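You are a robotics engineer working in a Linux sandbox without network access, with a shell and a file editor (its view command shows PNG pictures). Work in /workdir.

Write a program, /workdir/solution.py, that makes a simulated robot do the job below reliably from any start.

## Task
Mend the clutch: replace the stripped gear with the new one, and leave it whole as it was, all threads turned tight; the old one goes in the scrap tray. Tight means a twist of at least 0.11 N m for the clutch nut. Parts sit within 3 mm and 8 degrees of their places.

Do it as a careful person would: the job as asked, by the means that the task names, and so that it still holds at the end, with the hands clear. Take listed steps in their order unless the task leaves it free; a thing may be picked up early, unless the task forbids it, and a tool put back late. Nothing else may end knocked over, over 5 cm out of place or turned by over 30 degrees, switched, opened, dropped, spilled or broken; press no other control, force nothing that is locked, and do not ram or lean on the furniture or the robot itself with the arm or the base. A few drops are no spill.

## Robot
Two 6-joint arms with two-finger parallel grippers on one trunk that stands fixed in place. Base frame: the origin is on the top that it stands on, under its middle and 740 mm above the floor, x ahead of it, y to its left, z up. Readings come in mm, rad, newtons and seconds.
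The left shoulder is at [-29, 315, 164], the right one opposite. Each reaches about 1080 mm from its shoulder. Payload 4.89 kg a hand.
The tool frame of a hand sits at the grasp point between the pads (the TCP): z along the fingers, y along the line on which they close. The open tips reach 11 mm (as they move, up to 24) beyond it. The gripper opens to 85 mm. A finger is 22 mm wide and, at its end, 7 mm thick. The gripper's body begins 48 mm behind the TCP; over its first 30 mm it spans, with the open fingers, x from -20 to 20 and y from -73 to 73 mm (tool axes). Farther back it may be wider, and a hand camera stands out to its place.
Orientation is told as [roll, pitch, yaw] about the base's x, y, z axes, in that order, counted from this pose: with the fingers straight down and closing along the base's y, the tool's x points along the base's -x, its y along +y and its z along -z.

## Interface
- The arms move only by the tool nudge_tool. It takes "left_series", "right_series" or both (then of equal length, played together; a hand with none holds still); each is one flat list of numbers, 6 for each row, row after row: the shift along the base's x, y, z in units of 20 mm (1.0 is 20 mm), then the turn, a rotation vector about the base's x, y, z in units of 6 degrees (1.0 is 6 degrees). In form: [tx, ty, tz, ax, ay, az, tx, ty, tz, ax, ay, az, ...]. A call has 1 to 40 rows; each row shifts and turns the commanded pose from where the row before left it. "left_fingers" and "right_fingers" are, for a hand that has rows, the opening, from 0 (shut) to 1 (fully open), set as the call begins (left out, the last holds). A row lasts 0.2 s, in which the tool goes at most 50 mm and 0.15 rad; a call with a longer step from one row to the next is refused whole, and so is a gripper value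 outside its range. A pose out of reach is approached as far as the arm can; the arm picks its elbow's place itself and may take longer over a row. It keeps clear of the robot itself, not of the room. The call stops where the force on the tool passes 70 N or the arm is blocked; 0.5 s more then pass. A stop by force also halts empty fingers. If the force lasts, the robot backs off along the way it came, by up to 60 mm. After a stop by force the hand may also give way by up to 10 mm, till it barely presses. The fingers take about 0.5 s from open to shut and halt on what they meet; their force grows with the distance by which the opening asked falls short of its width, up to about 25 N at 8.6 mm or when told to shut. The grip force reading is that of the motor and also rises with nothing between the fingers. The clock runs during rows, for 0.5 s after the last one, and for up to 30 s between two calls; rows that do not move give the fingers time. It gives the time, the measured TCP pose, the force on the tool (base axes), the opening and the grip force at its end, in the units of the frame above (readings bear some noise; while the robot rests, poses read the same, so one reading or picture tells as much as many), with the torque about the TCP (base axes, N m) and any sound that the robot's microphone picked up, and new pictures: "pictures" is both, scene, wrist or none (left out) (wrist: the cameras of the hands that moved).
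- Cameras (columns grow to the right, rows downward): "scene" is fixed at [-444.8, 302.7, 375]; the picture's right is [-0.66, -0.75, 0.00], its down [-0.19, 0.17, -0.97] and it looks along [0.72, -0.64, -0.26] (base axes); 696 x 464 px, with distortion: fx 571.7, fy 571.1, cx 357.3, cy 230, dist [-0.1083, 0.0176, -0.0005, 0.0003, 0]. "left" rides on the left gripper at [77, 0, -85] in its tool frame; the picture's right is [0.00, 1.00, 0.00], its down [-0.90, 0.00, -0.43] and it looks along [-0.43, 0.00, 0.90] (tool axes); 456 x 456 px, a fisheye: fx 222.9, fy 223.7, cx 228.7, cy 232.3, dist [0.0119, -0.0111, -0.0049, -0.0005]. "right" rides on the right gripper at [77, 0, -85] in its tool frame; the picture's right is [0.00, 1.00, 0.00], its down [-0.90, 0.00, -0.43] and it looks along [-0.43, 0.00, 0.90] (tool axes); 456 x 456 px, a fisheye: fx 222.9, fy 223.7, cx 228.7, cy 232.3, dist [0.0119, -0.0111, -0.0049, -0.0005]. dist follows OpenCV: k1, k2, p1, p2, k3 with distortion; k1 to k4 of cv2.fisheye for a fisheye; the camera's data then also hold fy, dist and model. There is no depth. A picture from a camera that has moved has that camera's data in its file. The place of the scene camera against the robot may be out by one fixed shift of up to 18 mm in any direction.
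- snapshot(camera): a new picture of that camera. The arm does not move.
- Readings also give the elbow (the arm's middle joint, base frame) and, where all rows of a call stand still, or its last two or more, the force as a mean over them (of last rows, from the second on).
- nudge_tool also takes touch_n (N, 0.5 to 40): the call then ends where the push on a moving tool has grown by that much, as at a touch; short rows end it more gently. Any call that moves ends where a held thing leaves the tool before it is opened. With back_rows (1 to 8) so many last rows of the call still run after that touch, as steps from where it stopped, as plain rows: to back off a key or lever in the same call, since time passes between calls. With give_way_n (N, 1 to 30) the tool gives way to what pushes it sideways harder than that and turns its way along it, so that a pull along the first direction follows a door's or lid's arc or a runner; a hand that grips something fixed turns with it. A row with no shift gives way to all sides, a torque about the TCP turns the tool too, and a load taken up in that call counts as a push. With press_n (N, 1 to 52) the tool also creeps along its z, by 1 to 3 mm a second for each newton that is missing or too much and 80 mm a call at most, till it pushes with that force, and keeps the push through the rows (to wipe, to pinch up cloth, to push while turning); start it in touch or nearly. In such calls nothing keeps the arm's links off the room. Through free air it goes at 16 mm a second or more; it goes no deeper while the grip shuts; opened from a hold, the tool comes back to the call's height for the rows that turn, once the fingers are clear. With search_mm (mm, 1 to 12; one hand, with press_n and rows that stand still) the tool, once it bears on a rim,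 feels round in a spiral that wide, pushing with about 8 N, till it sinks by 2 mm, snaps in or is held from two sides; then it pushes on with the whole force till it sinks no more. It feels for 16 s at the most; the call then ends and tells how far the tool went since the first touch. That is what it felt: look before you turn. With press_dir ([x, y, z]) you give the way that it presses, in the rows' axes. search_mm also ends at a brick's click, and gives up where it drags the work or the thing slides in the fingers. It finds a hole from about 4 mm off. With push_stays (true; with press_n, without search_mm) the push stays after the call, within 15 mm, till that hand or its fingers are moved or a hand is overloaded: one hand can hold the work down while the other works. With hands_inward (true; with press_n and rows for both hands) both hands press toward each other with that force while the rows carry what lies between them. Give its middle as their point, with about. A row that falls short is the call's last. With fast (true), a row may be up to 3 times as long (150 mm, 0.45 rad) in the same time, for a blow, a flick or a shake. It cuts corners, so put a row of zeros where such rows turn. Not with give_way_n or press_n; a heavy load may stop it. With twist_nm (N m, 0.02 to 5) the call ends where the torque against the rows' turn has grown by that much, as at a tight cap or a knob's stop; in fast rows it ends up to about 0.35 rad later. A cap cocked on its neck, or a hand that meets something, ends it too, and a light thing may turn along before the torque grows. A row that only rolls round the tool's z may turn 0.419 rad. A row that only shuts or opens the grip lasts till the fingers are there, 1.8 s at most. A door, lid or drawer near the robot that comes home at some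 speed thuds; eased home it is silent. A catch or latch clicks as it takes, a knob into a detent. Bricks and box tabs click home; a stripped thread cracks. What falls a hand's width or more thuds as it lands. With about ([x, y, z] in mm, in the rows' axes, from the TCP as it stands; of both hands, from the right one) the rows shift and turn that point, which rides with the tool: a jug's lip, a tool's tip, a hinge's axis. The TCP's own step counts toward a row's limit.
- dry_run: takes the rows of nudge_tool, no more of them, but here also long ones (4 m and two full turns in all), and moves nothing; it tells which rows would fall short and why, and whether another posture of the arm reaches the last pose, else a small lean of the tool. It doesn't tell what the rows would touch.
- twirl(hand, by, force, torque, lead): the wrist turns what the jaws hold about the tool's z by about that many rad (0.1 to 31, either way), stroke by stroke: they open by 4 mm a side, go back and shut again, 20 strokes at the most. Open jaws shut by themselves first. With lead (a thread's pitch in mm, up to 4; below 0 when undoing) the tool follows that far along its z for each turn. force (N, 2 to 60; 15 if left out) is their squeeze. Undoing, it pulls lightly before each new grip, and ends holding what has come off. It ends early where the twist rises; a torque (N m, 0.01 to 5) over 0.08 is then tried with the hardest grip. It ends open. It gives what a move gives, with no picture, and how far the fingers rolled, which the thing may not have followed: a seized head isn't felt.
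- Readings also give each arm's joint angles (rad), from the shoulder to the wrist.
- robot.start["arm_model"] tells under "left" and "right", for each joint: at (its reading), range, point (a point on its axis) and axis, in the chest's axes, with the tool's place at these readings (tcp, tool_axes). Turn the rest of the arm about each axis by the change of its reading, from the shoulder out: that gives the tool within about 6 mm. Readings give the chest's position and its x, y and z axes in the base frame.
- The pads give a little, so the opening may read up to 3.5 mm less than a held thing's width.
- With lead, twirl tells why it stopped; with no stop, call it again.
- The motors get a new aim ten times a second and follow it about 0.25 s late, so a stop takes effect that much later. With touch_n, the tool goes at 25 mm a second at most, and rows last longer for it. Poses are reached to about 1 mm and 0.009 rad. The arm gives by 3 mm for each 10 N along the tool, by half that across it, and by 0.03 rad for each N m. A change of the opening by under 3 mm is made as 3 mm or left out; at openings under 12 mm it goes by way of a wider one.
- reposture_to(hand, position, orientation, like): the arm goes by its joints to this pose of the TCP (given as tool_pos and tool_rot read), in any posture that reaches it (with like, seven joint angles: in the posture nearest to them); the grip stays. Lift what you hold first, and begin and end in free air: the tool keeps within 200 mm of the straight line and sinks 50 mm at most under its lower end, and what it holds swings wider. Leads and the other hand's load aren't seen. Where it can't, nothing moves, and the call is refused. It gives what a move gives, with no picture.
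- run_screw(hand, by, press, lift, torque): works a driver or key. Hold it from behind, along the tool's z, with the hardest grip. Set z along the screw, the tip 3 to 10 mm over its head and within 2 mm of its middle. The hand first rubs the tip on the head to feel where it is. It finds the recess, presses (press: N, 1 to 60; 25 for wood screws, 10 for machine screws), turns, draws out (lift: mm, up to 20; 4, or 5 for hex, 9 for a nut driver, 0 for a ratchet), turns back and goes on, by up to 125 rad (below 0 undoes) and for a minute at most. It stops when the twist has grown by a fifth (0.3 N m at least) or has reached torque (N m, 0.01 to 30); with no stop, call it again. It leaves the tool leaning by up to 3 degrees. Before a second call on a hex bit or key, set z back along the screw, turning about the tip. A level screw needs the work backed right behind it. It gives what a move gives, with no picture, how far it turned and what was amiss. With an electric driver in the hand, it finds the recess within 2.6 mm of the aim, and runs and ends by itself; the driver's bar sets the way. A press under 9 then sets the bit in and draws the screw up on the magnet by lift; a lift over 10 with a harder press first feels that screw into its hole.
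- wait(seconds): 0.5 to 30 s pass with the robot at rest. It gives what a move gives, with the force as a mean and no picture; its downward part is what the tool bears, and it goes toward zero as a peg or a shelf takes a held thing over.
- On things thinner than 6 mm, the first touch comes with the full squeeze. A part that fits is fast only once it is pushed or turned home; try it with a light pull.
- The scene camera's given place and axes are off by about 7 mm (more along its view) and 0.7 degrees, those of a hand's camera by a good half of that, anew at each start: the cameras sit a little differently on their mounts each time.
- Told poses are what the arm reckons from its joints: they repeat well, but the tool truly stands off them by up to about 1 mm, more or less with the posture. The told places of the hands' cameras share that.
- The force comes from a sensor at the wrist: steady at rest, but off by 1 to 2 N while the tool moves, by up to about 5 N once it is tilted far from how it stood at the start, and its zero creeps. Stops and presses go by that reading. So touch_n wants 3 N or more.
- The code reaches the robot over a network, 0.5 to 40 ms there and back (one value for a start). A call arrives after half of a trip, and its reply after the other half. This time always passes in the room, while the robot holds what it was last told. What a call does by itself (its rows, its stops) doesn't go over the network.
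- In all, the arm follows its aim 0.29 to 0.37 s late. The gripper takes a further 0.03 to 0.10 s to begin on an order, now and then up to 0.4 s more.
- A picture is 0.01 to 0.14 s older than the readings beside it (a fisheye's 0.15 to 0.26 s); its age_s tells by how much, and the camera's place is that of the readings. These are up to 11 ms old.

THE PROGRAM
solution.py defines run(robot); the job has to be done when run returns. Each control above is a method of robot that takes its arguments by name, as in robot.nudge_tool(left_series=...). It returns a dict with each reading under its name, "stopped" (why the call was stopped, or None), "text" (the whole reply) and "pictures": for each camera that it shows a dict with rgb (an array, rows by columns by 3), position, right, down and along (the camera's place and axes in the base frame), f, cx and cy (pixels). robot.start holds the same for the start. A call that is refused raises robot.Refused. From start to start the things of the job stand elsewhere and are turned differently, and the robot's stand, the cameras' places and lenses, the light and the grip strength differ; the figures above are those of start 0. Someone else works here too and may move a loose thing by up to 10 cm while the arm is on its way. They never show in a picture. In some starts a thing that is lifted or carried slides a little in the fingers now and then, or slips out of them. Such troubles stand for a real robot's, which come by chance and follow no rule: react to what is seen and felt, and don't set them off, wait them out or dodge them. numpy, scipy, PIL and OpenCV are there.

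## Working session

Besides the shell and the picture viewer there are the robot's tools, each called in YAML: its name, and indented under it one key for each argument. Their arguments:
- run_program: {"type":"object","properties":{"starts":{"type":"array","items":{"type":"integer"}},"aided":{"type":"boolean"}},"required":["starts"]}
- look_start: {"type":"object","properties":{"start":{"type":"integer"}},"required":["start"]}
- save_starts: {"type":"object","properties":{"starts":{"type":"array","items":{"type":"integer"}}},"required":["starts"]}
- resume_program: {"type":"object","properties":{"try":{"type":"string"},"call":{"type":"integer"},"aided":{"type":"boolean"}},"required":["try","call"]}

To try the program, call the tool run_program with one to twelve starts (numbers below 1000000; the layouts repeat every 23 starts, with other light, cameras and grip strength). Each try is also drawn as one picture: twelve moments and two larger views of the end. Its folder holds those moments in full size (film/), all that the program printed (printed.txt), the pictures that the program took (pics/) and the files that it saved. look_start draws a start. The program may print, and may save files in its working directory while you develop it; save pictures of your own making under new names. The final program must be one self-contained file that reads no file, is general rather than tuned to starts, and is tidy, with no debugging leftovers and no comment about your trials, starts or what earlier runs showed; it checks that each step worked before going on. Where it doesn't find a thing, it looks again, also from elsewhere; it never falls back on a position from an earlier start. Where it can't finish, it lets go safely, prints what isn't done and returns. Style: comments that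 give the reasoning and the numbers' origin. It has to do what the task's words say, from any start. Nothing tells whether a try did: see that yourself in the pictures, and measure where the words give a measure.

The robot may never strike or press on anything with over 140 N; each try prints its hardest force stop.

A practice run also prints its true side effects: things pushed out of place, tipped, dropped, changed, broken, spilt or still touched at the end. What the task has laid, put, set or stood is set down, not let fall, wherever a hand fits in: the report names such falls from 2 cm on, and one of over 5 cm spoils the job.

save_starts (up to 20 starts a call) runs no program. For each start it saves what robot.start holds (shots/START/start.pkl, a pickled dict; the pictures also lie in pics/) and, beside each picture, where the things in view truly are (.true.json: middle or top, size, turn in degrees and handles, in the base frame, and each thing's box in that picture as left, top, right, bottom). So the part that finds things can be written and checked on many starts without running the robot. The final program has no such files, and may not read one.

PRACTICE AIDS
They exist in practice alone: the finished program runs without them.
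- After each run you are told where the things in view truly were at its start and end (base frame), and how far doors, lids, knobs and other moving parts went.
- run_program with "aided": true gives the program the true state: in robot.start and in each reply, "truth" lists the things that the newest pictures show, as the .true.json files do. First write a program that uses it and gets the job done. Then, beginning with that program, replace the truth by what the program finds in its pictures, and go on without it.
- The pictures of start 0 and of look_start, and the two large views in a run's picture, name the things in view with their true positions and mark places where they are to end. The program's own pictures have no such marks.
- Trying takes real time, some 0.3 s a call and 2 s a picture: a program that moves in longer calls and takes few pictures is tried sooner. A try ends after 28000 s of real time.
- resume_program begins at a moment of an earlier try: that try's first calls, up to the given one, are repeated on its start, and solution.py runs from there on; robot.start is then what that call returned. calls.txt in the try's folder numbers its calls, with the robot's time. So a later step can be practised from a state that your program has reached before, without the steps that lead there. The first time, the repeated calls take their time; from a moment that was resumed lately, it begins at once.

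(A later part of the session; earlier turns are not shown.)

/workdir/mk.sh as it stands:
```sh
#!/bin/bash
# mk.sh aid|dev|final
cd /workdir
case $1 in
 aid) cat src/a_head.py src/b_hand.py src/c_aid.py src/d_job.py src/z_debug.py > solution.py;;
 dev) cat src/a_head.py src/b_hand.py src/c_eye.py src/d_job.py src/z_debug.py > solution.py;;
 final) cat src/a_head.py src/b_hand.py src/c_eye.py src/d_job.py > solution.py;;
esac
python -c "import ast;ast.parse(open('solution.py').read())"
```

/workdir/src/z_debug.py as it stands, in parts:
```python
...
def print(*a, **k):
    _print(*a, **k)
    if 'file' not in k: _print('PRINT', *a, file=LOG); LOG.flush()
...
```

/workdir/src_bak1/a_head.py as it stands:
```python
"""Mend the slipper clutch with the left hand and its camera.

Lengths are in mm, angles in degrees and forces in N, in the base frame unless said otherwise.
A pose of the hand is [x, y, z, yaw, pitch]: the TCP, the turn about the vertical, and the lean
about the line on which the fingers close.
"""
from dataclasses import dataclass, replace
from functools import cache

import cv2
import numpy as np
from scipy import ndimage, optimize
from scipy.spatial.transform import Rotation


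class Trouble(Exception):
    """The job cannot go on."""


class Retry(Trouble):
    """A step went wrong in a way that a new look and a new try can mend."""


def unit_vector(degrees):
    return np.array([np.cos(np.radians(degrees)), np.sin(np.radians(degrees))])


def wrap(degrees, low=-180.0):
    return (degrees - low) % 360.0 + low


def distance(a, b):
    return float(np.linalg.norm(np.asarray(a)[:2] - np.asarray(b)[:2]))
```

run_program:
  starts: [100,101,102,103,104,105,106,107,108,109,110,111]

```text
start 100: the program ran to its end; ended at 651 s after 526 calls; force stops 0; side effects: none; picture: runs/038_start100/film.png
truly, at the start (base frame, mm): drive unit middle [5.0, -154.0, 51.0], turned -70.0 degrees; new gear middle [30.0, -270.0, 17.0], turned -101.0 degrees; pressure plate middle [5.0, -155.0, 71.0], turned -70.0 degrees; clutch spring middle [5.0, -155.0, 85.0], turned -70.0 degrees; clutch nut middle [5.0, -155.0, 98.0], turned -70.0 degrees; stripped gear middle [5.0, -155.0, 62.0], turned -70.0 degrees; scrap tray top [205.0, -205.0, 4.0], turned -158.0 degrees; leaflet middle [379.0, -240.0, 133.0], turned -90.0 degrees; scrap tray middle [205.0, -205.0, 11.0], turned -158.0 degrees
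truly, at the end (base frame, mm): drive unit middle [4.0, -154.0, 51.0], turned -69.0 degrees; new gear middle [5.0, -156.0, 61.0], turned 139.0 degrees; pressure plate middle [6.0, -156.0, 71.0], turned -82.0 degrees; clutch spring middle [6.0, -156.0, 85.0], turned 120.0 degrees; clutch nut middle [5.0, -156.0, 98.0], turned 20.0 degrees; stripped gear middle [205.0, -205.0, 8.0], turned 6.0 degrees; scrap tray top [205.0, -205.0, 4.0], turned -158.0 degrees; leaflet middle [379.0, -240.0, 133.0], turned -90.0 degrees; scrap tray middle [205.0, -205.0, 11.0], turned -158.0 degrees; gear stand middle [30.0, -269.0, 9.0], turned -101.0 degrees
the fingers did not find the pressure plate; trying again
The clutch is mended.

start 101: the program ran to its end; ended at 603 s after 426 calls; force stops 0; side effects: none; picture: runs/038_start101/film.png
truly, at the start (base frame, mm): drive unit middle [138.0, -167.0, 51.0], turned -27.0 degrees; new gear middle [150.0, -300.0, 17.0], turned -74.0 degrees; pressure plate middle [140.0, -168.0, 71.0], turned -27.0 degrees; clutch spring middle [140.0, -168.0, 85.0], turned -27.0 degrees; clutch nut middle [140.0, -168.0, 98.0], turned -27.0 degrees; stripped gear middle [140.0, -168.0, 62.0], turned -27.0 degrees; scrap tray top [150.0, -25.0, 4.0], turned -90.0 degrees; leaflet middle [352.0, -238.0, 133.0], turned -86.0 degrees; gear stand middle [150.0, -300.0, 9.0], turned -74.0 degrees; scrap tray middle [150.0, -25.0, 11.0], turned -90.0 degrees
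truly, at the end (base frame, mm): drive unit middle [139.0, -168.0, 51.0], turned -27.0 degrees; new gear middle [141.0, -169.0, 61.0], turned -106.0 degrees; pressure plate middle [141.0, -169.0, 71.0], turned 14.0 degrees; clutch spring middle [141.0, -168.0, 85.0], turned -113.0 degrees; clutch nut middle [141.0, -169.0, 98.0], turned 59.0 degrees; stripped gear middle [150.0, -25.0, 8.0], turned 5.0 degrees; scrap tray top [150.0, -25.0, 4.0], turned -90.0 degrees; leaflet middle [352.0, -238.0, 133.0], turned -86.0 degrees; gear stand middle [150.0, -300.0, 9.0], turned -74.0 degrees; scrap tray middle [150.0, -25.0, 11.0], turned -90.0 degrees
the part slipped out of the fingers; trying again
The clutch is mended.

start 102: the program ran to its end; ended at 611 s after 421 calls; force stops 0; side effects: none; picture: runs/038_start102/film.png
truly, at the start (base frame, mm): drive unit middle [162.0, -200.0, 51.0], turned -85.0 degrees; new gear middle [34.0, -288.0, 17.0], turned -60.0 degrees; pressure plate middle [163.0, -202.0, 71.0], turned -85.0 degrees; clutch spring middle [163.0, -202.0, 85.0], turned -85.0 degrees; clutch nut middle [163.0, -202.0, 98.0], turned -85.0 degrees; stripped gear middle [163.0, -202.0, 62.0], turned -85.0 degrees; scrap tray top [150.0, -25.0, 4.0], turned -90.0 degrees; leaflet middle [375.0, -140.0, 133.0], turned -84.0 degrees; scrap tray middle [150.0, -25.0, 11.0], turned -90.0 degrees
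truly, at the end (base frame, mm): drive unit middle [165.0, -210.0, 51.0], turned -79.0 degrees; new gear middle [166.0, -213.0, 61.0], turned -84.0 degrees; pressure plate middle [166.0, -212.0, 71.0], turned -63.0 degrees; clutch spring middle [166.0, -212.0, 85.0], turned -135.0 degrees; clutch nut middle [165.0, -212.0, 98.0], turned -27.0 degrees; stripped gear middle [150.0, -25.0, 8.0], turned 5.0 degrees; scrap tray top [150.0, -25.0, 4.0], turned -90.0 degrees; leaflet middle [375.0, -140.0, 133.0], turned -84.0 degrees; scrap tray middle [150.0, -25.0, 11.0], turned -90.0 degrees; gear stand middle [34.0, -288.0, 9.0], turned -60.0 degrees
The clutch is mended.

start 103: the program ran to its end; ended at 608 s after 408 calls; force stops 0; side effects: none; picture: runs/038_start103/film.png
truly, at the start (base frame, mm): drive unit middle [213.0, -169.0, 51.0], turned -135.0 degrees; new gear middle [162.0, -318.0, 17.0], turned -122.0 degrees; pressure plate middle [212.0, -170.0, 71.0], turned -135.0 degrees; clutch spring middle [212.0, -170.0, 85.0], turned -135.0 degrees; clutch nut middle [212.0, -170.0, 98.0], turned -135.0 degrees; stripped gear middle [212.0, -170.0, 62.0], turned -135.0 degrees; scrap tray top [200.0, -25.0, 4.0], turned -90.0 degrees; leaflet middle [405.0, -135.0, 133.0], turned -92.0 degrees; scrap tray middle [200.0, -25.0, 11.0], turned -90.0 degrees
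truly, at the end (base frame, mm): drive unit middle [214.0, -173.0, 51.0], turned -133.0 degrees; new gear middle [212.0, -175.0, 61.0], turned -80.0 degrees; pressure plate middle [212.0, -175.0, 71.0], turned -144.0 degrees; clutch spring middle [212.0, -175.0, 85.0], turned 46.0 degrees; clutch nut middle [212.0, -175.0, 98.0], turned -84.0 degrees; stripped gear middle [200.0, -26.0, 8.0], turned -175.0 degrees; scrap tray top [200.0, -25.0, 4.0], turned -90.0 degrees; leaflet middle [405.0, -135.0, 133.0], turned -92.0 degrees; gear stand middle [162.0, -318.0, 9.0], turned -122.0 degrees; scrap tray middle [200.0, -25.0, 11.0], turned -90.0 degrees
The clutch is mended.

start 104: the program ran to its end; ended at 620 s after 415 calls; force stops 0; side effects: none; picture: runs/038_start104/film.png
truly, at the start (base frame, mm): drive unit middle [60.0, -130.0, 51.0], turned -74.0 degrees; new gear middle [253.0, -245.0, 17.0], turned -124.0 degrees; pressure plate middle [60.0, -131.0, 71.0], turned -74.0 degrees; clutch nut middle [60.0, -131.0, 98.0], turned -74.0 degrees; stripped gear middle [60.0, -131.0, 62.0], turned -74.0 degrees; scrap tray top [238.0, -102.0, 4.0], turned 98.0 degrees; leaflet middle [429.0, -190.0, 133.0], turned -90.0 degrees; scrap tray middle [238.0, -102.0, 11.0], turned 98.0 degrees; gear stand middle [253.0, -245.0, 9.0], turned -124.0 degrees; yellow plug middle [180.0, 253.0, 5.0], turned -90.0 degrees
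truly, at the end (base frame, mm): drive unit middle [61.0, -133.0, 51.0], turned -76.0 degrees; new gear middle [62.0, -135.0, 61.0], turned 155.0 degrees; pressure plate middle [62.0, -135.0, 71.0], turned -75.0 degrees; clutch nut middle [62.0, -135.0, 98.0], turned -37.0 degrees; stripped gear middle [239.0, -103.0, 8.0], turned 5.0 degrees; scrap tray top [238.0, -102.0, 4.0], turned 98.0 degrees; leaflet middle [429.0, -190.0, 133.0], turned -90.0 degrees; scrap tray middle [238.0, -102.0, 11.0], turned 98.0 degrees; gear stand middle [253.0, -245.0, 9.0], turned -124.0 degrees
The clutch is mended.

start 105: the program ran to its end; ended at 591 s after 405 calls; force stops 0; side effects: none; picture: runs/038_start105/film.png
truly, at the start (base frame, mm): drive unit middle [216.0, -163.0, 51.0], turned -64.0 degrees; new gear middle [232.0, -366.0, 17.0], turned -82.0 degrees; pressure plate middle [217.0, -165.0, 71.0], turned -64.0 degrees; clutch spring middle [217.0, -165.0, 85.0], turned -64.0 degrees; clutch nut middle [217.0, -165.0, 98.0], turned -64.0 degrees; stripped gear middle [217.0, -165.0, 62.0], turned -64.0 degrees; scrap tray top [200.0, -25.0, 4.0], turned -90.0 degrees; leaflet middle [393.0, -149.0, 133.0], turned -93.0 degrees; scrap tray middle [200.0, -25.0, 11.0], turned -90.0 degrees; gear stand middle [232.0, -366.0, 9.0], turned -82.0 degrees
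truly, at the end (base frame, mm): drive unit middle [217.0, -164.0, 51.0], turned -64.0 degrees; new gear middle [218.0, -166.0, 61.0], turned -151.0 degrees; pressure plate middle [219.0, -166.0, 71.0], turned -79.0 degrees; clutch spring middle [218.0, -166.0, 85.0], turned -59.0 degrees; clutch nut middle [218.0, -166.0, 98.0], turned 60.0 degrees; stripped gear middle [201.0, -26.0, 8.0], turned 5.0 degrees; scrap tray top [200.0, -25.0, 4.0], turned -90.0 degrees; leaflet middle [393.0, -149.0, 133.0], turned -93.0 degrees; scrap tray middle [200.0, -25.0, 11.0], turned -90.0 degrees; gear stand middle [232.0, -366.0, 9.0], turned -82.0 degrees
The clutch is mended.

start 106: the program ran to its end; ended at 575 s after 404 calls; force stops 0; side effects: none; picture: runs/038_start106/film.png
truly, at the start (base frame, mm): drive unit middle [266.0, -194.0, 51.0], turned -116.0 degrees; new gear middle [173.0, -331.0, 17.0], turned -101.0 degrees; pressure plate middle [265.0, -196.0, 71.0], turned -116.0 degrees; clutch spring middle [265.0, -196.0, 85.0], turned -116.0 degrees; clutch nut middle [265.0, -196.0, 98.0], turned -116.0 degrees; stripped gear middle [265.0, -196.0, 62.0], turned -116.0 degrees; scrap tray top [200.0, -25.0, 4.0], turned -90.0 degrees; leaflet middle [431.0, -164.0, 133.0], turned -90.0 degrees; scrap tray middle [200.0, -25.0, 11.0], turned -90.0 degrees; gear stand middle [173.0, -331.0, 9.0], turned -101.0 degrees
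truly, at the end (base frame, mm): drive unit middle [268.0, -193.0, 51.0], turned -116.0 degrees; new gear middle [267.0, -195.0, 61.0], turned -41.0 degrees; pressure plate middle [267.0, -195.0, 71.0], turned -121.0 degrees; clutch spring middle [267.0, -195.0, 85.0], turned -126.0 degrees; clutch nut middle [267.0, -195.0, 98.0], turned -38.0 degrees; stripped gear middle [199.0, -25.0, 8.0], turned -175.0 degrees; scrap tray top [200.0, -25.0, 4.0], turned -90.0 degrees; leaflet middle [431.0, -164.0, 133.0], turned -90.0 degrees; scrap tray middle [200.0, -25.0, 11.0], turned -90.0 degrees; gear stand middle [173.0, -331.0, 9.0], turned -101.0 degrees
The clutch is mended.

start 107: the program ran to its end; ended at 613 s after 409 calls; force stops 0; side effects: none; picture: runs/038_start107/film.png
truly, at the start (base frame, mm): drive unit middle [266.0, -177.0, 51.0], turned -74.0 degrees; new gear middle [255.0, -300.0, 17.0], turned -86.0 degrees; pressure plate middle [267.0, -179.0, 71.0], turned -74.0 degrees; clutch spring middle [267.0, -179.0, 85.0], turned -74.0 degrees; clutch nut middle [267.0, -179.0, 98.0], turned -74.0 degrees; stripped gear middle [267.0, -179.0, 62.0], turned -74.0 degrees; scrap tray top [110.0, -182.0, 4.0], turned -167.0 degrees; leaflet middle [430.0, -186.0, 133.0], turned -90.0 degrees; gear stand middle [255.0, -300.0, 9.0], turned -86.0 degrees; scrap tray middle [110.0, -182.0, 11.0], turned -167.0 degrees
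truly, at the end (base frame, mm): drive unit middle [272.0, -180.0, 51.0], turned -70.0 degrees; new gear middle [272.0, -181.0, 61.0], turned -176.0 degrees; pressure plate middle [272.0, -181.0, 71.0], turned -76.0 degrees; clutch nut middle [272.0, -181.0, 98.0], turned 3.0 degrees; stripped gear middle [112.0, -181.0, 8.0], turned -2.0 degrees; scrap tray top [110.0, -182.0, 4.0], turned -167.0 degrees; leaflet middle [430.0, -186.0, 133.0], turned -90.0 degrees; scrap tray middle [110.0, -182.0, 11.0], turned -167.0 degrees; gear stand middle [255.0, -300.0, 9.0], turned -86.0 degrees
The clutch is mended.

start 108: the program ran to its end; ended at 597 s after 407 calls; force stops 0; side effects: none; picture: runs/038_start108/film.png
truly, at the start (base frame, mm): drive unit middle [83.0, -141.0, 51.0], turned -101.0 degrees; new gear middle [216.0, -352.0, 17.0], turned -113.0 degrees; pressure plate middle [82.0, -143.0, 71.0], turned -101.0 degrees; clutch spring middle [82.0, -143.0, 85.0], turned -101.0 degrees; clutch nut middle [82.0, -143.0, 98.0], turned -101.0 degrees; stripped gear middle [82.0, -143.0, 62.0], turned -101.0 degrees; scrap tray top [205.0, -220.0, 4.0], turned 57.0 degrees; leaflet middle [407.0, -196.0, 133.0], turned -93.0 degrees; scrap tray middle [205.0, -220.0, 11.0], turned 57.0 degrees; gear stand middle [216.0, -352.0, 9.0], turned -113.0 degrees
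truly, at the end (base frame, mm): drive unit middle [82.0, -140.0, 51.0], turned -103.0 degrees; new gear middle [82.0, -141.0, 61.0], turned -41.0 degrees; pressure plate middle [81.0, -141.0, 71.0], turned -98.0 degrees; clutch spring middle [81.0, -141.0, 85.0], turned 119.0 degrees; clutch nut middle [82.0, -142.0, 98.0], turned -32.0 degrees; stripped gear middle [204.0, -220.0, 8.0], turned 176.0 degrees; scrap tray top [205.0, -220.0, 4.0], turned 57.0 degrees; leaflet middle [407.0, -196.0, 133.0], turned -93.0 degrees; scrap tray middle [205.0, -220.0, 11.0], turned 57.0 degrees; gear stand middle [216.0, -352.0, 9.0], turned -113.0 degrees
The clutch is mended.

start 109: the program ran to its end; ended at 742 s after 521 calls; force stops 0; side effects: none; picture: runs/038_start109/film.png
truly, at the start (base frame, mm): drive unit middle [289.0, -310.0, 51.0], turned -88.0 degrees; new gear middle [151.0, -313.0, 17.0], turned -100.0 degrees; pressure plate middle [289.0, -312.0, 71.0], turned -88.0 degrees; clutch spring middle [289.0, -312.0, 85.0], turned -88.0 degrees; clutch nut middle [289.0, -312.0, 98.0], turned -88.0 degrees; stripped gear middle [289.0, -312.0, 62.0], turned -88.0 degrees; scrap tray top [173.0, -171.0, 4.0], turned -111.0 degrees; leaflet middle [429.0, -190.0, 133.0], turned -90.0 degrees
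truly, at the end (base frame, mm): drive unit middle [290.0, -312.0, 51.0], turned -88.0 degrees; new gear middle [290.0, -314.0, 61.0], turned 167.0 degrees; pressure plate middle [290.0, -314.0, 71.0], turned -129.0 degrees; clutch spring middle [290.0, -314.0, 85.0], turned -91.0 degrees; clutch nut middle [290.0, -314.0, 98.0], turned -33.0 degrees; stripped gear middle [174.0, -172.0, 8.0], turned 5.0 degrees; scrap tray top [173.0, -171.0, 4.0], turned -111.0 degrees; scrap tray middle [173.0, -171.0, 11.0], turned -111.0 degrees; leaflet middle [429.0, -190.0, 133.0], turned -90.0 degrees; gear stand middle [151.0, -313.0, 9.0], turned -100.0 degrees
the part slipped out of the fingers; trying again
a move was stopped (stopped in row 32 (left hand): the arm was blocked (forearm on something outside); the commanded pose is now the measured one); trying again
The clutch is mended.

start 110: the program ran to its end; ended at 605 s after 419 calls; force stops 0; side effects: none; picture: runs/038_start110/film.png
truly, at the start (base frame, mm): drive unit middle [103.0, -195.0, 51.0], turned -42.0 degrees; new gear middle [146.0, -307.0, 17.0], turned -83.0 degrees; pressure plate middle [104.0, -197.0, 71.0], turned -42.0 degrees; clutch spring middle [104.0, -197.0, 85.0], turned -42.0 degrees; clutch nut middle [104.0, -197.0, 98.0], turned -42.0 degrees; stripped gear middle [104.0, -197.0, 62.0], turned -42.0 degrees; scrap tray top [200.0, -25.0, 4.0], turned -90.0 degrees; leaflet middle [398.0, -162.0, 133.0], turned -89.0 degrees; scrap tray middle [200.0, -25.0, 11.0], turned -90.0 degrees
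truly, at the end (base frame, mm): drive unit middle [103.0, -197.0, 51.0], turned -42.0 degrees; new gear middle [105.0, -198.0, 61.0], turned -25.0 degrees; pressure plate middle [105.0, -198.0, 71.0], turned -23.0 degrees; clutch spring middle [105.0, -199.0, 85.0], turned -28.0 degrees; clutch nut middle [105.0, -198.0, 98.0], turned 79.0 degrees; stripped gear middle [201.0, -25.0, 8.0], turned 5.0 degrees; scrap tray top [200.0, -25.0, 4.0], turned -90.0 degrees; leaflet middle [398.0, -162.0, 133.0], turned -89.0 degrees; gear stand middle [146.0, -307.0, 9.0], turned -83.0 degrees; scrap tray middle [200.0, -25.0, 11.0], turned -90.0 degrees
the part slipped out of the fingers; trying again
The clutch is mended.

start 111: the program ran to its end; ended at 513 s after 334 calls; force stops 0; side effects: none; picture: runs/038_start111/film.png
truly, at the start (base frame, mm): drive unit middle [71.0, -187.0, 51.0], turned -77.0 degrees; new gear middle [198.0, -332.0, 17.0], turned -64.0 degrees; pressure plate middle [71.0, -189.0, 71.0], turned -77.0 degrees; clutch spring middle [71.0, -189.0, 85.0], turned -77.0 degrees; clutch nut middle [71.0, -189.0, 98.0], turned -77.0 degrees; stripped gear middle [71.0, -189.0, 62.0], turned -77.0 degrees; scrap tray top [200.0, -25.0, 4.0], turned -90.0 degrees; leaflet middle [406.0, -81.0, 133.0], turned -85.0 degrees; scrap tray middle [200.0, -25.0, 11.0], turned -90.0 degrees
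truly, at the end (base frame, mm): drive unit middle [73.0, -188.0, 51.0], turned -75.0 degrees; new gear middle [74.0, -190.0, 62.0], turned -143.0 degrees; pressure plate middle [74.0, -190.0, 72.0], turned -79.0 degrees; clutch spring middle [73.0, -191.0, 85.0], turned -51.0 degrees; clutch nut middle [178.0, -197.0, 11.0], turned 46.0 degrees; stripped gear middle [200.0, -26.0, 8.0], turned 5.0 degrees; scrap tray top [200.0, -25.0, 4.0], turned -90.0 degrees; gear stand middle [198.0, -332.0, 9.0], turned -64.0 degrees; scrap tray middle [200.0, -25.0, 11.0], turned -90.0 degrees; leaflet middle [406.0, -81.0, 133.0], turned -85.0 degrees
the part slipped out of the fingers; trying again
Stopped: one of these is not to be found: clutch nut, drive unit, scrap tray. Not done: put on the clutch nut; tighten the nut; put the unit back; see that the stripped gear is in the tray.
```

```bash
cd /workdir && cp solution.py sol_038.py; ls runs/038_start111 runs/038_start111/pics | head -20; ls runs/038_start111/pics | tail -20; tail -40 runs/038_start111/calls.txt; cat runs/038_start111/printed.txt
```

```text
runs/038_start111:
calls.txt
film
film.png
pics
printed.txt
solution.py

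runs/038_start111/pics:
000_left.json
000_left.png
000_right.json
000_right.png
000_scene.json
000_scene.png
010_left.json
010_left.png
014_left.json
014_left.png
018_left.json
332_left.json
332_left.png
335_left.json
335_left.png
347_left.json
347_left.png
350_left.json
350_left.png
353_left.json
353_left.png
356_left.json
356_left.png
359_left.json
359_left.png
363_left.json
363_left.png
366_left.json
366_left.png
369_left.json
369_left.png
295 447.2 s dry_run
296 451.5 s nudge_tool
297 452.4 s nudge_tool
298 452.6 s dry_run
299 454.2 s nudge_tool
300 455.1 s nudge_tool
301 456.1 s nudge_tool
302 458.2 s nudge_tool
303 459.5 s nudge_tool
304 461.0 s nudge_tool
305 462.5 s nudge_tool
306 462.5 s dry_run
307 464.5 s nudge_tool
308 466.0 s nudge_tool
309 466.0 s dry_run
310 472.7 s nudge_tool
311 473.6 s nudge_tool
312 475.6 s dry_run
313 476.5 s nudge_tool
314 477.4 s nudge_tool
315 479.3 s dry_run
316 483.0 s nudge_tool
317 483.9 s nudge_tool
318 484.0 s dry_run
319 487.5 s nudge_tool
320 488.4 s nudge_tool
321 488.5 s dry_run
322 494.6 s nudge_tool
323 495.5 s nudge_tool
324 495.6 s dry_run
325 497.7 s nudge_tool
326 498.6 s nudge_tool
327 498.7 s dry_run
328 500.6 s nudge_tool
329 501.5 s nudge_tool
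330 501.6 s dry_run
331 508.1 s nudge_tool
332 509.0 s nudge_tool
333 510.5 s nudge_tool
334 512.8 s nudge_tool
the part slipped out of the fingers; trying again
Stopped: one of these is not to be found: clutch nut, drive unit, scrap tray. Not done: put on the clutch nut; tighten the nut; put the unit back; see that the stripped gear is in the tray.
```

View /workdir/runs/038_start111/film.png

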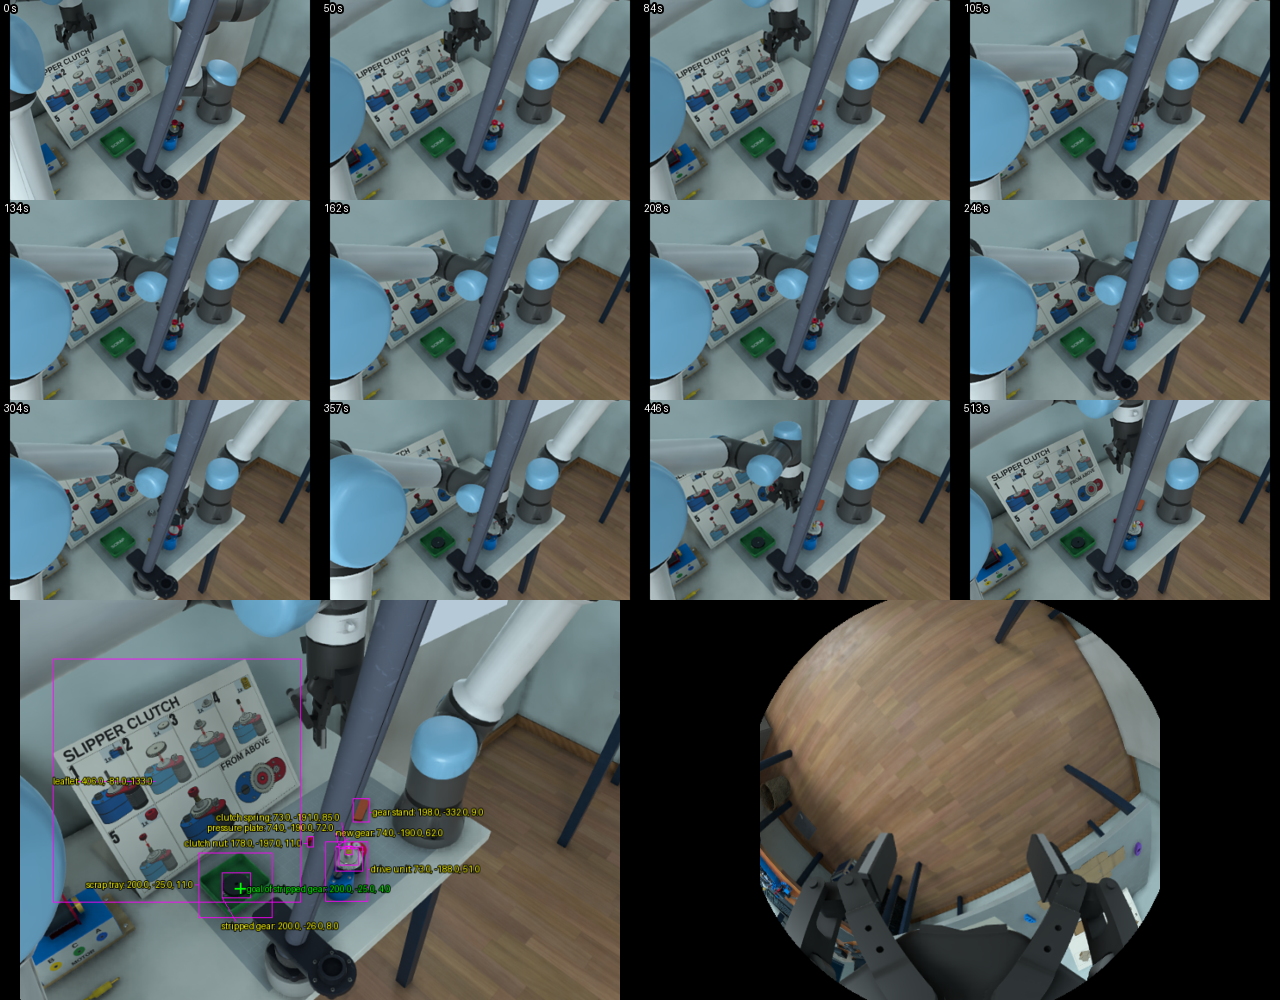

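```bash
cd /workdir && ls runs/038_start111/pics/*.png | tail -14; cat runs/038_start111/pics/369_left.json; python - <<'E'
from PIL import Image
import glob
fs=sorted(glob.glob('runs/038_start111/pics/*_left.png'))[-12:]
o=Image.new('RGB',(456*4,456*3))
for i,f in enumerate(fs): o.paste(Image.open(f).convert('RGB'),(i%4*456,i//4*456))
o.save('v/s1.png')
E
```

```text
runs/038_start111/pics/301_left.png
runs/038_start111/pics/310_left.png
runs/038_start111/pics/325_left.png
runs/038_start111/pics/329_left.png
runs/038_start111/pics/332_left.png
runs/038_start111/pics/335_left.png
runs/038_start111/pics/347_left.png
runs/038_start111/pics/350_left.png
runs/038_start111/pics/353_left.png
runs/038_start111/pics/356_left.png
runs/038_start111/pics/359_left.png
runs/038_start111/pics/363_left.png
runs/038_start111/pics/366_left.png
runs/038_start111/pics/369_left.png
{"position": [182.6, -207.6, 304.9], "right": [-0.338, -0.9411, -0.0024], "down": [-0.8481, 0.3034, 0.4344], "along": [-0.4081, 0.1489, -0.9007], "f": 222.9, "cx": 228.7, "cy": 232.3, "fy": 223.7, "dist": [0.0119, -0.0111, -0.0049, -0.0005], "model": "fisheye", "age_s": 0.173}
```

View /workdir/v/s1.png

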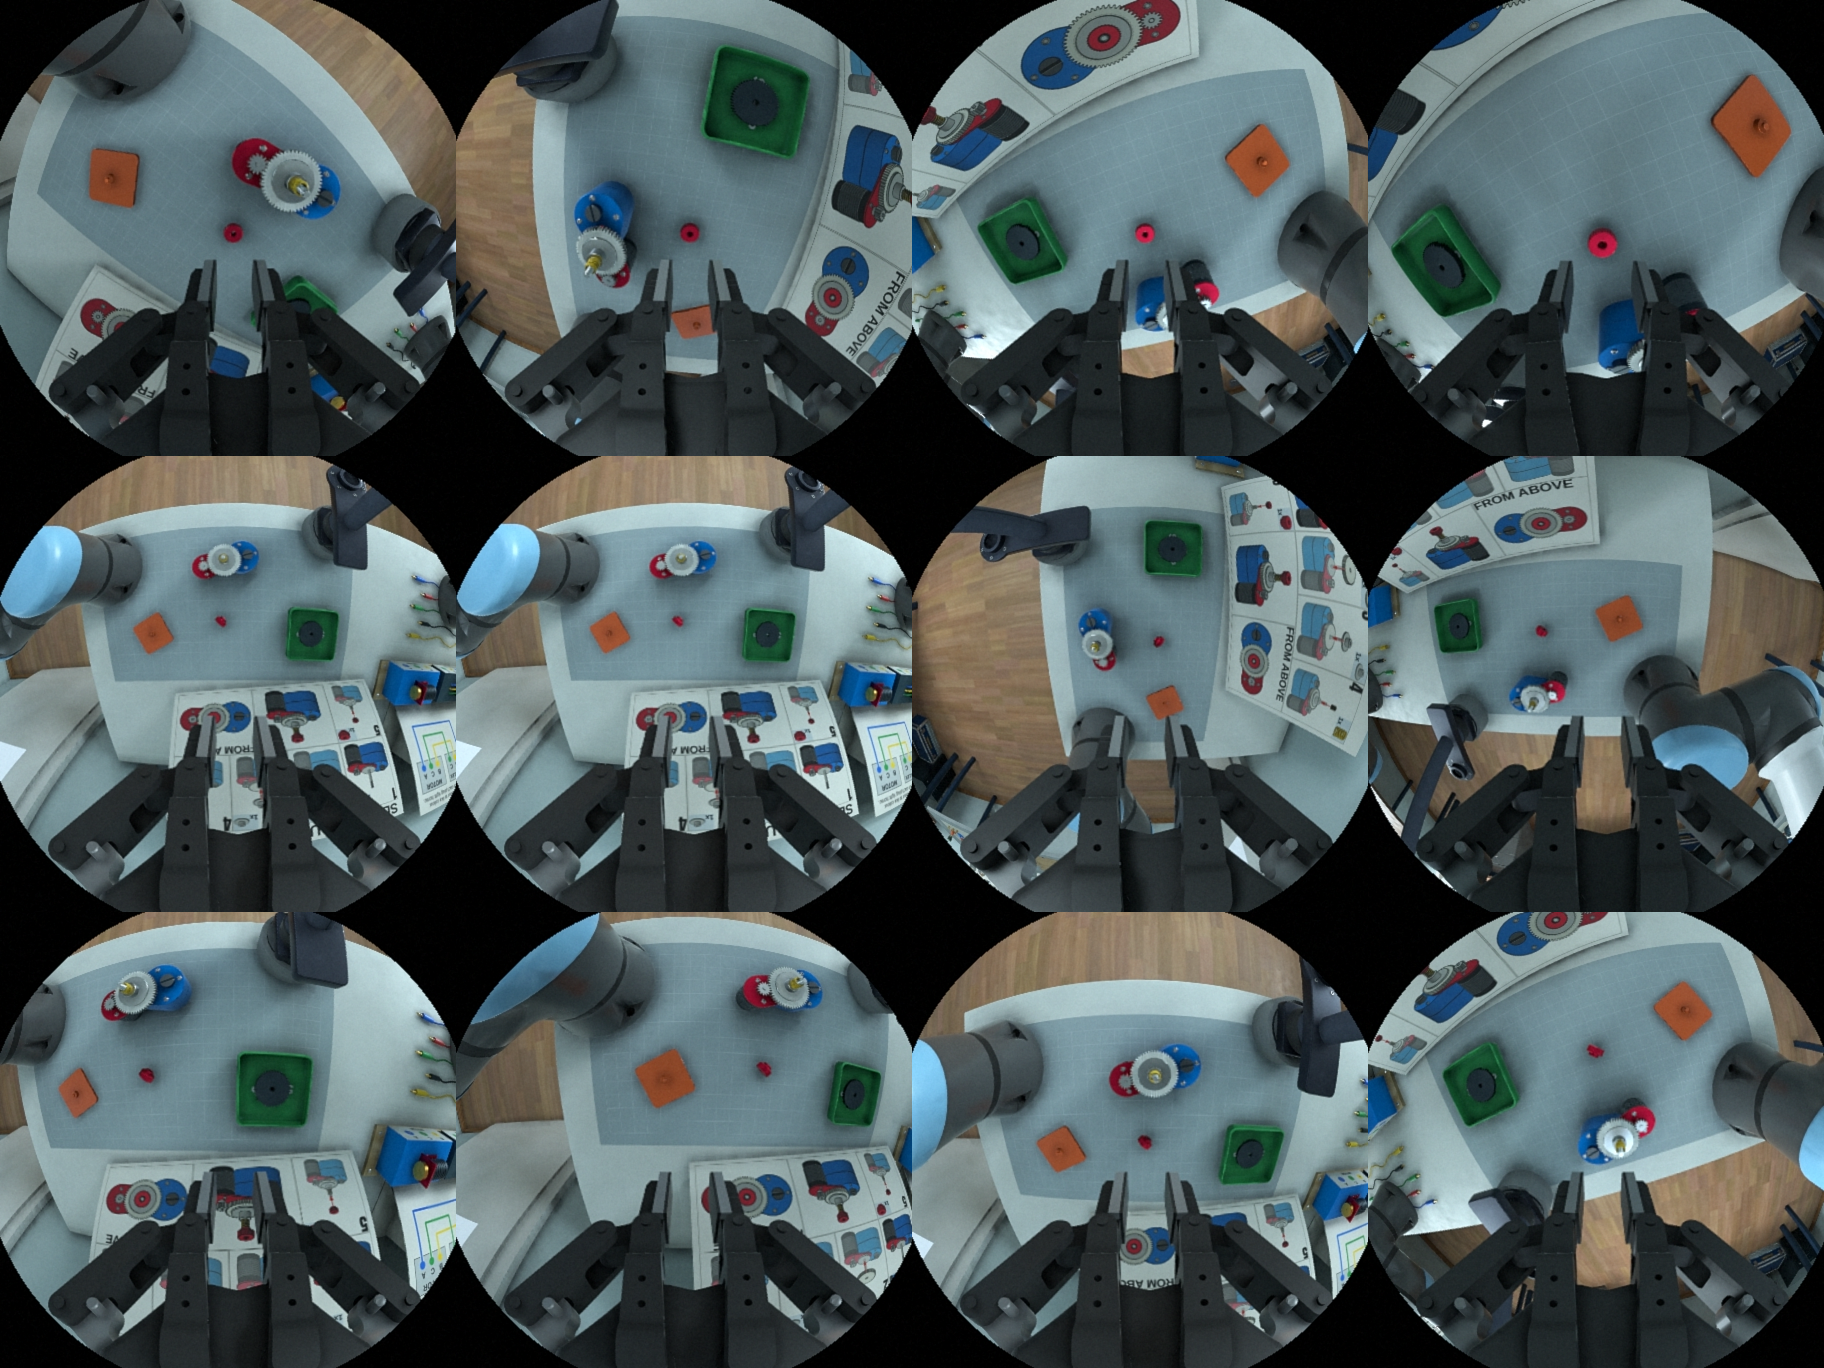

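```bash
cd /workdir && cat data.py | head -60; echo ----; cat vis.py | head -60; ls runs | wc -l; ls runs/*/view001.pkl | wc -l; nproc
```

```text
import pickle,glob,numpy as np
def views(pat='runs/02[01]_*'):
    for d in sorted(glob.glob(pat)):
        for f in sorted(glob.glob(d+'/view*.pkl')):
            v=pickle.load(open(f,'rb')); v['f']=f; v['run']=d; yield v
----
src=open('/workdir/src/a_head.py').read()+open('/workdir/src/b_hand.py').read()+open('/workdir/src/c_eye.py').read()
exec(src)
from data import *
import collections
def true_unit(v):
    t=v['truth'].get('drive unit')
    return None if t is None else np.array([*(np.array(t['centre'][:2]) + 2 * unit_vector(t['yaw'])), t['yaw']])
def stack_of(v,parts):
    u=true_unit(v); out=[]
    for p in parts:
        t=v['truth'].get(p.name)
        if u is not None and t and distance(t['centre'],u)<4 and 55<t['centre'][2]<110: out.append(p)
    return out
def draw(view,tr,place,sc=4,half=80,c=None,text=''):
    px=view.project(view.place+tr.rays@view.axes); mp=view.project(at_height(turned(tr.points,place[2])+place[:2],tr.heights))
    c=(mp.max(0)+mp.min(0))/2 if c is None else c
    c=np.round(c)
    im=cv2.getRectSubPix(view.picture['rgb'],(2*half+1,2*half+1),tuple(c))[:,:,::-1]
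    im=cv2.resize(im,None,fx=sc,fy=sc,interpolation=cv2.INTER_CUBIC)
    for q,col in((mp,(255,0,255)),(px[tr.clear],(0,255,255))):
        for a in q: cv2.circle(im,tuple(np.round(((a-c+half+.5)*sc-.5)*16).astype(int)),16,col,-1,cv2.LINE_AA,4)
    cv2.putText(im,text,(3,12),0,.4,(0,255,255),1)
    return im
def sheet(ims,cols,out='v/s1.png'):
    ims=list(ims)
    while len(ims)%cols: ims.append(ims[0]*0)
    cv2.imwrite(out,np.vstack([np.hstack(ims[i:i+cols]) for i in range(0,len(ims),cols)]))
118
77
2
```

```bash
cd /workdir && ./mk.sh dev
```

```text
(no output)
```

run_program:
  starts: [109,111]
  aided: true

```text
start 109: the program ran to its end; ended at 600 s after 407 calls; force stops 0; side effects: none; picture: runs/039_start109/film.png
truly, at the start (base frame, mm): drive unit middle [289.0, -310.0, 51.0], turned -88.0 degrees; new gear middle [151.0, -313.0, 17.0], turned -100.0 degrees; pressure plate middle [289.0, -312.0, 71.0], turned -88.0 degrees; clutch spring middle [289.0, -312.0, 85.0], turned -88.0 degrees; clutch nut middle [289.0, -312.0, 98.0], turned -88.0 degrees; stripped gear middle [289.0, -312.0, 62.0], turned -88.0 degrees; scrap tray top [173.0, -171.0, 4.0], turned -111.0 degrees; leaflet middle [429.0, -190.0, 133.0], turned -90.0 degrees
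truly, at the end (base frame, mm): drive unit middle [294.0, -315.0, 51.0], turned -93.0 degrees; new gear middle [294.0, -317.0, 61.0], turned 166.0 degrees; pressure plate middle [294.0, -317.0, 71.0], turned -14.0 degrees; clutch spring middle [294.0, -317.0, 85.0], turned -104.0 degrees; clutch nut middle [294.0, -317.0, 98.0], turned -21.0 degrees; stripped gear middle [173.0, -172.0, 8.0], turned 4.0 degrees; scrap tray top [173.0, -171.0, 4.0], turned -111.0 degrees; scrap tray middle [173.0, -171.0, 11.0], turned -111.0 degrees; leaflet middle [429.0, -190.0, 133.0], turned -90.0 degrees; gear stand middle [151.0, -313.0, 9.0], turned -100.0 degrees
The clutch is mended.

start 111: the program ran to its end; ended at 605 s after 405 calls; force stops 0; side effects: none; picture: runs/039_start111/film.png
truly, at the start (base frame, mm): drive unit middle [71.0, -187.0, 51.0], turned -77.0 degrees; new gear middle [198.0, -332.0, 17.0], turned -64.0 degrees; pressure plate middle [71.0, -189.0, 71.0], turned -77.0 degrees; clutch spring middle [71.0, -189.0, 85.0], turned -77.0 degrees; clutch nut middle [71.0, -189.0, 98.0], turned -77.0 degrees; stripped gear middle [71.0, -189.0, 62.0], turned -77.0 degrees; scrap tray top [200.0, -25.0, 4.0], turned -90.0 degrees; leaflet middle [406.0, -81.0, 133.0], turned -85.0 degrees; scrap tray middle [200.0, -25.0, 11.0], turned -90.0 degrees
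truly, at the end (base frame, mm): drive unit middle [76.0, -193.0, 51.0], turned -84.0 degrees; new gear middle [76.0, -195.0, 61.0], turned -160.0 degrees; pressure plate middle [76.0, -195.0, 71.0], turned -89.0 degrees; clutch spring middle [76.0, -195.0, 85.0], turned -43.0 degrees; clutch nut middle [76.0, -195.0, 98.0], turned 0.0 degrees; stripped gear middle [199.0, -27.0, 8.0], turned 5.0 degrees; scrap tray top [200.0, -25.0, 4.0], turned -90.0 degrees; leaflet middle [406.0, -81.0, 133.0], turned -85.0 degrees; scrap tray middle [200.0, -25.0, 11.0], turned -90.0 degrees; gear stand middle [198.0, -332.0, 9.0], turned -64.0 degrees
The clutch is mended.
```

```bash
cd /workdir && python - <<'E'
import json,glob,numpy as np
from scipy.spatial.transform import Rotation
for f in sorted(glob.glob('runs/038_start109/pics/*_left.json')):
    j=json.load(open(f)); ax=np.array([j['right'],j['down'],j['along']])
    # tool axes
    M=np.array([[0,1,0],[-0.9,0,-0.43],[-0.43,0,0.9]])
    R=ax.T@M
    tcp=np.array(j['position'])-R@[77,0,-85]
    e=Rotation.from_matrix(R@np.diag([-1,1,-1])).as_euler('xyz',degrees=True)
    print(f[-13:-10],np.round(tcp),np.round(e[[2,1]]))
E
awk '{d=$2-p; p=$2; if (d>4.5) print $1,$2,$4,d}' runs/038_start109/calls.txt | tr '\n' ';'
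```

```text
000 [388.  -3. 367.] [0. 0.]
009 [ 200. -180.  330.] [0. 0.]
013 [ 306. -277.  220.] [60.  0.]
017 [ 317. -338.  152.] [-40.  -0.]
020 [ 271. -299.  151.] [-40.  -0.]
024 [ 247. -382.  220.] [-120.   -0.]
027 [ 267. -347.  152.] [-120.    0.]
031 [ 256. -287.  152.] [140.   0.]
034 [ 302. -326.  151.] [140.   0.]
038 [ 200. -179.  329.] [-0.  0.]
042 [ 329. -311.  150.] [-0.  0.]
066 [ 261. -288.  151.] [140.   0.]
098 [ 258. -287.  152.] [140.   0.]
154 [ 320. -339.  152.] [-40.   0.]
171 [ 200. -180.  330.] [0. 0.]
175 [ 200. -180.  330.] [0. 0.]
178 [ 151. -179.  330.] [-90.  -0.]
181 [ 282. -352.  152.] [-100.   -0.]
202 [ 281. -352.  152.] [-100.   -0.]
223 [ 292. -353.  151.] [-87.  -0.]
235 [ 186. -240.  152.] [-80.   0.]
246 [ 150. -313.   79.] [ 5. -0.]
255 [ 292. -353.  152.] [-87.  -0.]
271 [ 260. -400.   74.] [-145.   -0.]
279 [ 259. -338.  152.] [-140.   -0.]
292 [ 288. -231.  152.] [160.   0.]
295 [ 254. -191.  152.] [-80.   0.]
299 [ 237. -239.  152.] [40.  0.]
302 [ 261. -220.   71.] [80.  0.]
310 [ 296. -274.  151.] [80.  0.]
326 [ 200. -295.  152.] [40.  0.]
329 [ 217. -246.  152.] [-80.  -0.]
332 [ 251. -286.  152.] [160.  -0.]
349 [ 255. -190.  151.] [-80.  -0.]
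353 [ 238. -239.  151.] [40. -0.]
356 [ 291. -230.  152.] [160.  -0.]
373 [ 256. -190.  151.] [-80.  -0.]
376 [ 238. -240.  151.] [40. -0.]
379 [ 291. -230.  152.] [160.  -0.]
435 [ 201. -181.  329.] [0. 0.]
438 [ 237. -239.  151.] [40.  0.]
441 [ 255. -189.  151.] [-80.  -0.]
444 [ 289. -231.  152.] [160.   0.]
447 [ 257. -218.   72.] [155.   0.]
455 [ 252. -299.  152.] [160.   0.]
483 [ 297. -275.  152.] [80.  0.]
542 [ 298. -275.  152.] [80.  0.]
560 [ 250. -314.  152.] [180.   0.]
564 [ 200. -178.  329.] [0. 0.]
3 22.6 nudge_tool 17.7;4 48.5 nudge_tool 25.9;30 87.1 nudge_tool 7;56 101.0 nudge_tool 7;209 317.6 nudge_tool 5.5;224 343.0 nudge_tool 5.6;300 455.5 nudge_tool 5.8;319 490.0 nudge_tool 7.6;322 496.9 nudge_tool 5.8;341 529.0 nudge_tool 7.6;384 545.0 nudge_tool 7;388 554.8 nudge_tool 6.1;395 570.3 nudge_tool 7.3;442 620.0 nudge_tool 8.7;498 706.9 nudge_tool 6.7;508 724.5 nudge_tool 6.2;520 740.9 nudge_tool 6.1;
```

View /workdir/runs/038_start109/film.png

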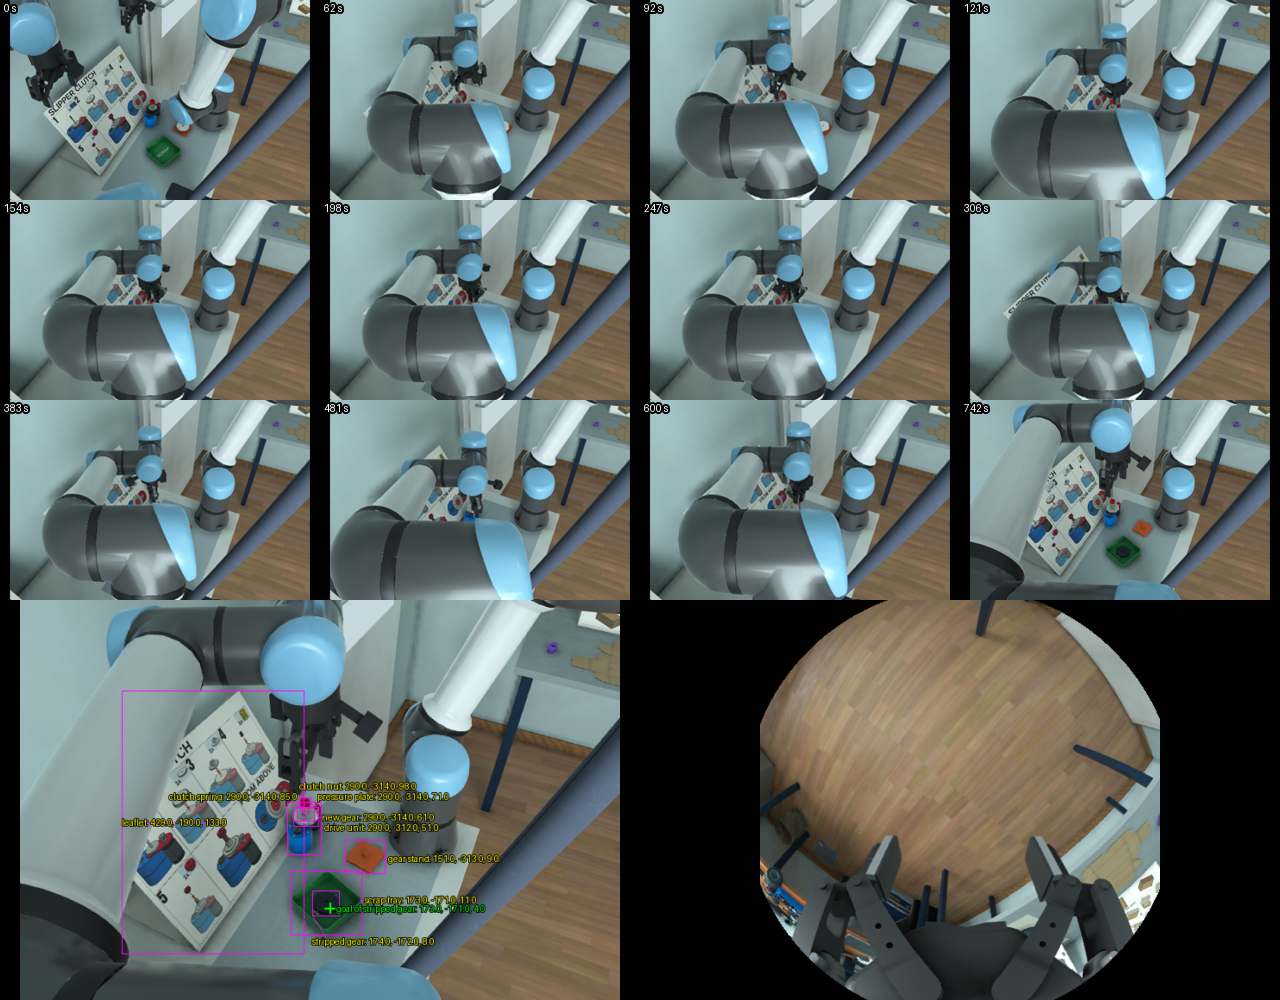

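```bash
cd /workdir && sed -n 378,400p runs/038_start109/calls.txt | tr '\n' ';'; cat > solution.py <<'E'
import numpy as np
def run(robot):
    s = robot.start
    print(s["text"][:1800])
    print(s["arm_model"]["left"] if "arm_model" in s else None)
    robot.snapshot(camera="scene")
    robot.snapshot(camera="left")
E
```

```text
378 537.9 s dry_run;379 537.9 s dry_run;380 537.9 s dry_run;381 537.9 s dry_run;382 538.0 s dry_run;383 538.0 s dry_run;384 545.0 s nudge_tool;385 548.6 s nudge_tool;386 548.7 s dry_run;387 548.7 s dry_run;388 554.8 s nudge_tool;389 556.6 s nudge_tool;390 558.9 s nudge_tool;391 560.1 s nudge_tool;392 561.6 s nudge_tool;393 563.0 s nudge_tool;394 563.0 s dry_run;395 570.3 s nudge_tool;396 571.1 s nudge_tool;397 573.1 s dry_run;398 575.4 s nudge_tool;399 576.2 s nudge_tool;400 576.3 s dry_run;
```

resume_program:
  try: "038_start109"
  call: 395
  aided: true

```text
start 109: the program ran to its end; ended at 570 s after 2 calls; force stops 0; side effects: none; picture: runs/040_start109/film.png
truly, at the start (base frame, mm): drive unit middle [289.0, -310.0, 51.0], turned -88.0 degrees; new gear middle [151.0, -313.0, 17.0], turned -100.0 degrees; pressure plate middle [289.0, -312.0, 71.0], turned -88.0 degrees; clutch spring middle [289.0, -312.0, 85.0], turned -88.0 degrees; clutch nut middle [289.0, -312.0, 98.0], turned -88.0 degrees; stripped gear middle [289.0, -312.0, 62.0], turned -88.0 degrees; scrap tray top [173.0, -171.0, 4.0], turned -111.0 degrees; leaflet middle [429.0, -190.0, 133.0], turned -90.0 degrees
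truly, at the end (base frame, mm): drive unit middle [290.0, -311.0, 51.0], turned -87.0 degrees; new gear middle [290.0, -313.0, 62.0], turned 168.0 degrees; pressure plate middle [290.0, -313.0, 72.0], turned -127.0 degrees; clutch spring middle [290.0, -313.0, 85.0], turned -89.0 degrees; clutch nut middle [257.0, -217.0, 7.0], turned 3.0 degrees; stripped gear middle [174.0, -172.0, 8.0], turned 5.0 degrees; scrap tray top [173.0, -171.0, 4.0], turned -111.0 degrees; scrap tray middle [173.0, -171.0, 11.0], turned -111.0 degrees; leaflet middle [429.0, -190.0, 133.0], turned -90.0 degrees; gear stand middle [151.0, -313.0, 9.0], turned -100.0 degrees
time_s: 570.3
left_tool_pos: [200.6, -181.0, 328.8]
left_tool_rot: [-0.002, -0.002, 0.002]
left_wrist_force: [0.2, 0.1, 0.1]
left_ft_torque: [-0.03, 0.03, 0.0]
left_grip_width: 31.2
left_grasp_force: 0.2
left_joint angles: [1.122, 0.262, 0.0, 1.319, 1.583, 1.571, 1.124]
left_elbow: [100.8, 317.9, 574.8]
right_tool_pos: [-491.9, -764.4, 330.5]
right_tool_rot: [-0.002, 0.0, -2.433]
right_wrist_force: [0.3, -0.8, -0.2]
right_ft_torque: [0.12, 0.03, 0.0]
right_grip_width: 85.2
right_grasp_force: 0.0
right_joint angles: [-2.791, 0.347, 0.0, 1.201, 1.55, 1.573, -0.358]
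right_elbow: [-72.8, -476.1, 563.9]
left joints allow a turn about the tool's z of: [4.189, -1.92]
chest position: [-0.0, 0.0, 164.0]
chest axes: [[1.0, 0.0, 0.0], [0.0, 1.0, 0.0], [0.0, 0.0, 1.0]]
hardest press of base, trunk or arm so far: 93 N
stops so far: 1
{'at': [0.65747, 0.06318, 0.0, 1.45386, 1.51721, 1.57045, 0.65799], 'range': [[-2.96706, 2.96706], [-1.65806, 1.95477], [0.0, 0.0], [0.03491, 2.86234], [-1.15192, 4.76475], [-2.96706, 2.96706], [-3.05433, 3.05433]], 'point': [[60.0, 420.0, 0.0], [-24.3, 310.8, 0.0], [-24.3, 310.8, 0.0], [77.0, 398.1, 424.2], [386.8, 158.9, 445.2], [309.2, 58.3, 445.2], [388.4, -2.8, 345.3]], 'axis': [[0.0, 0.0, -1.0], [0.611, 0.7916, 0.0], [0.0, 0.0, 0.0], [0.611, 0.7916, 0.0], [-0.611, -0.7916, 0.0], [0.7916, -0.6111, 0.0002], [0.0001, 0.0005, 1.0]], 'slides': [False, False, False, False, False, False, False], 'tcp': [388.4, -2.9, 203.2], 'tool_axes': [[-1.0, -0.0007, 0.0001], [-0.0007, 1.0, -0.0005], [-0.0001, -0.0005, -1.0]]}
```

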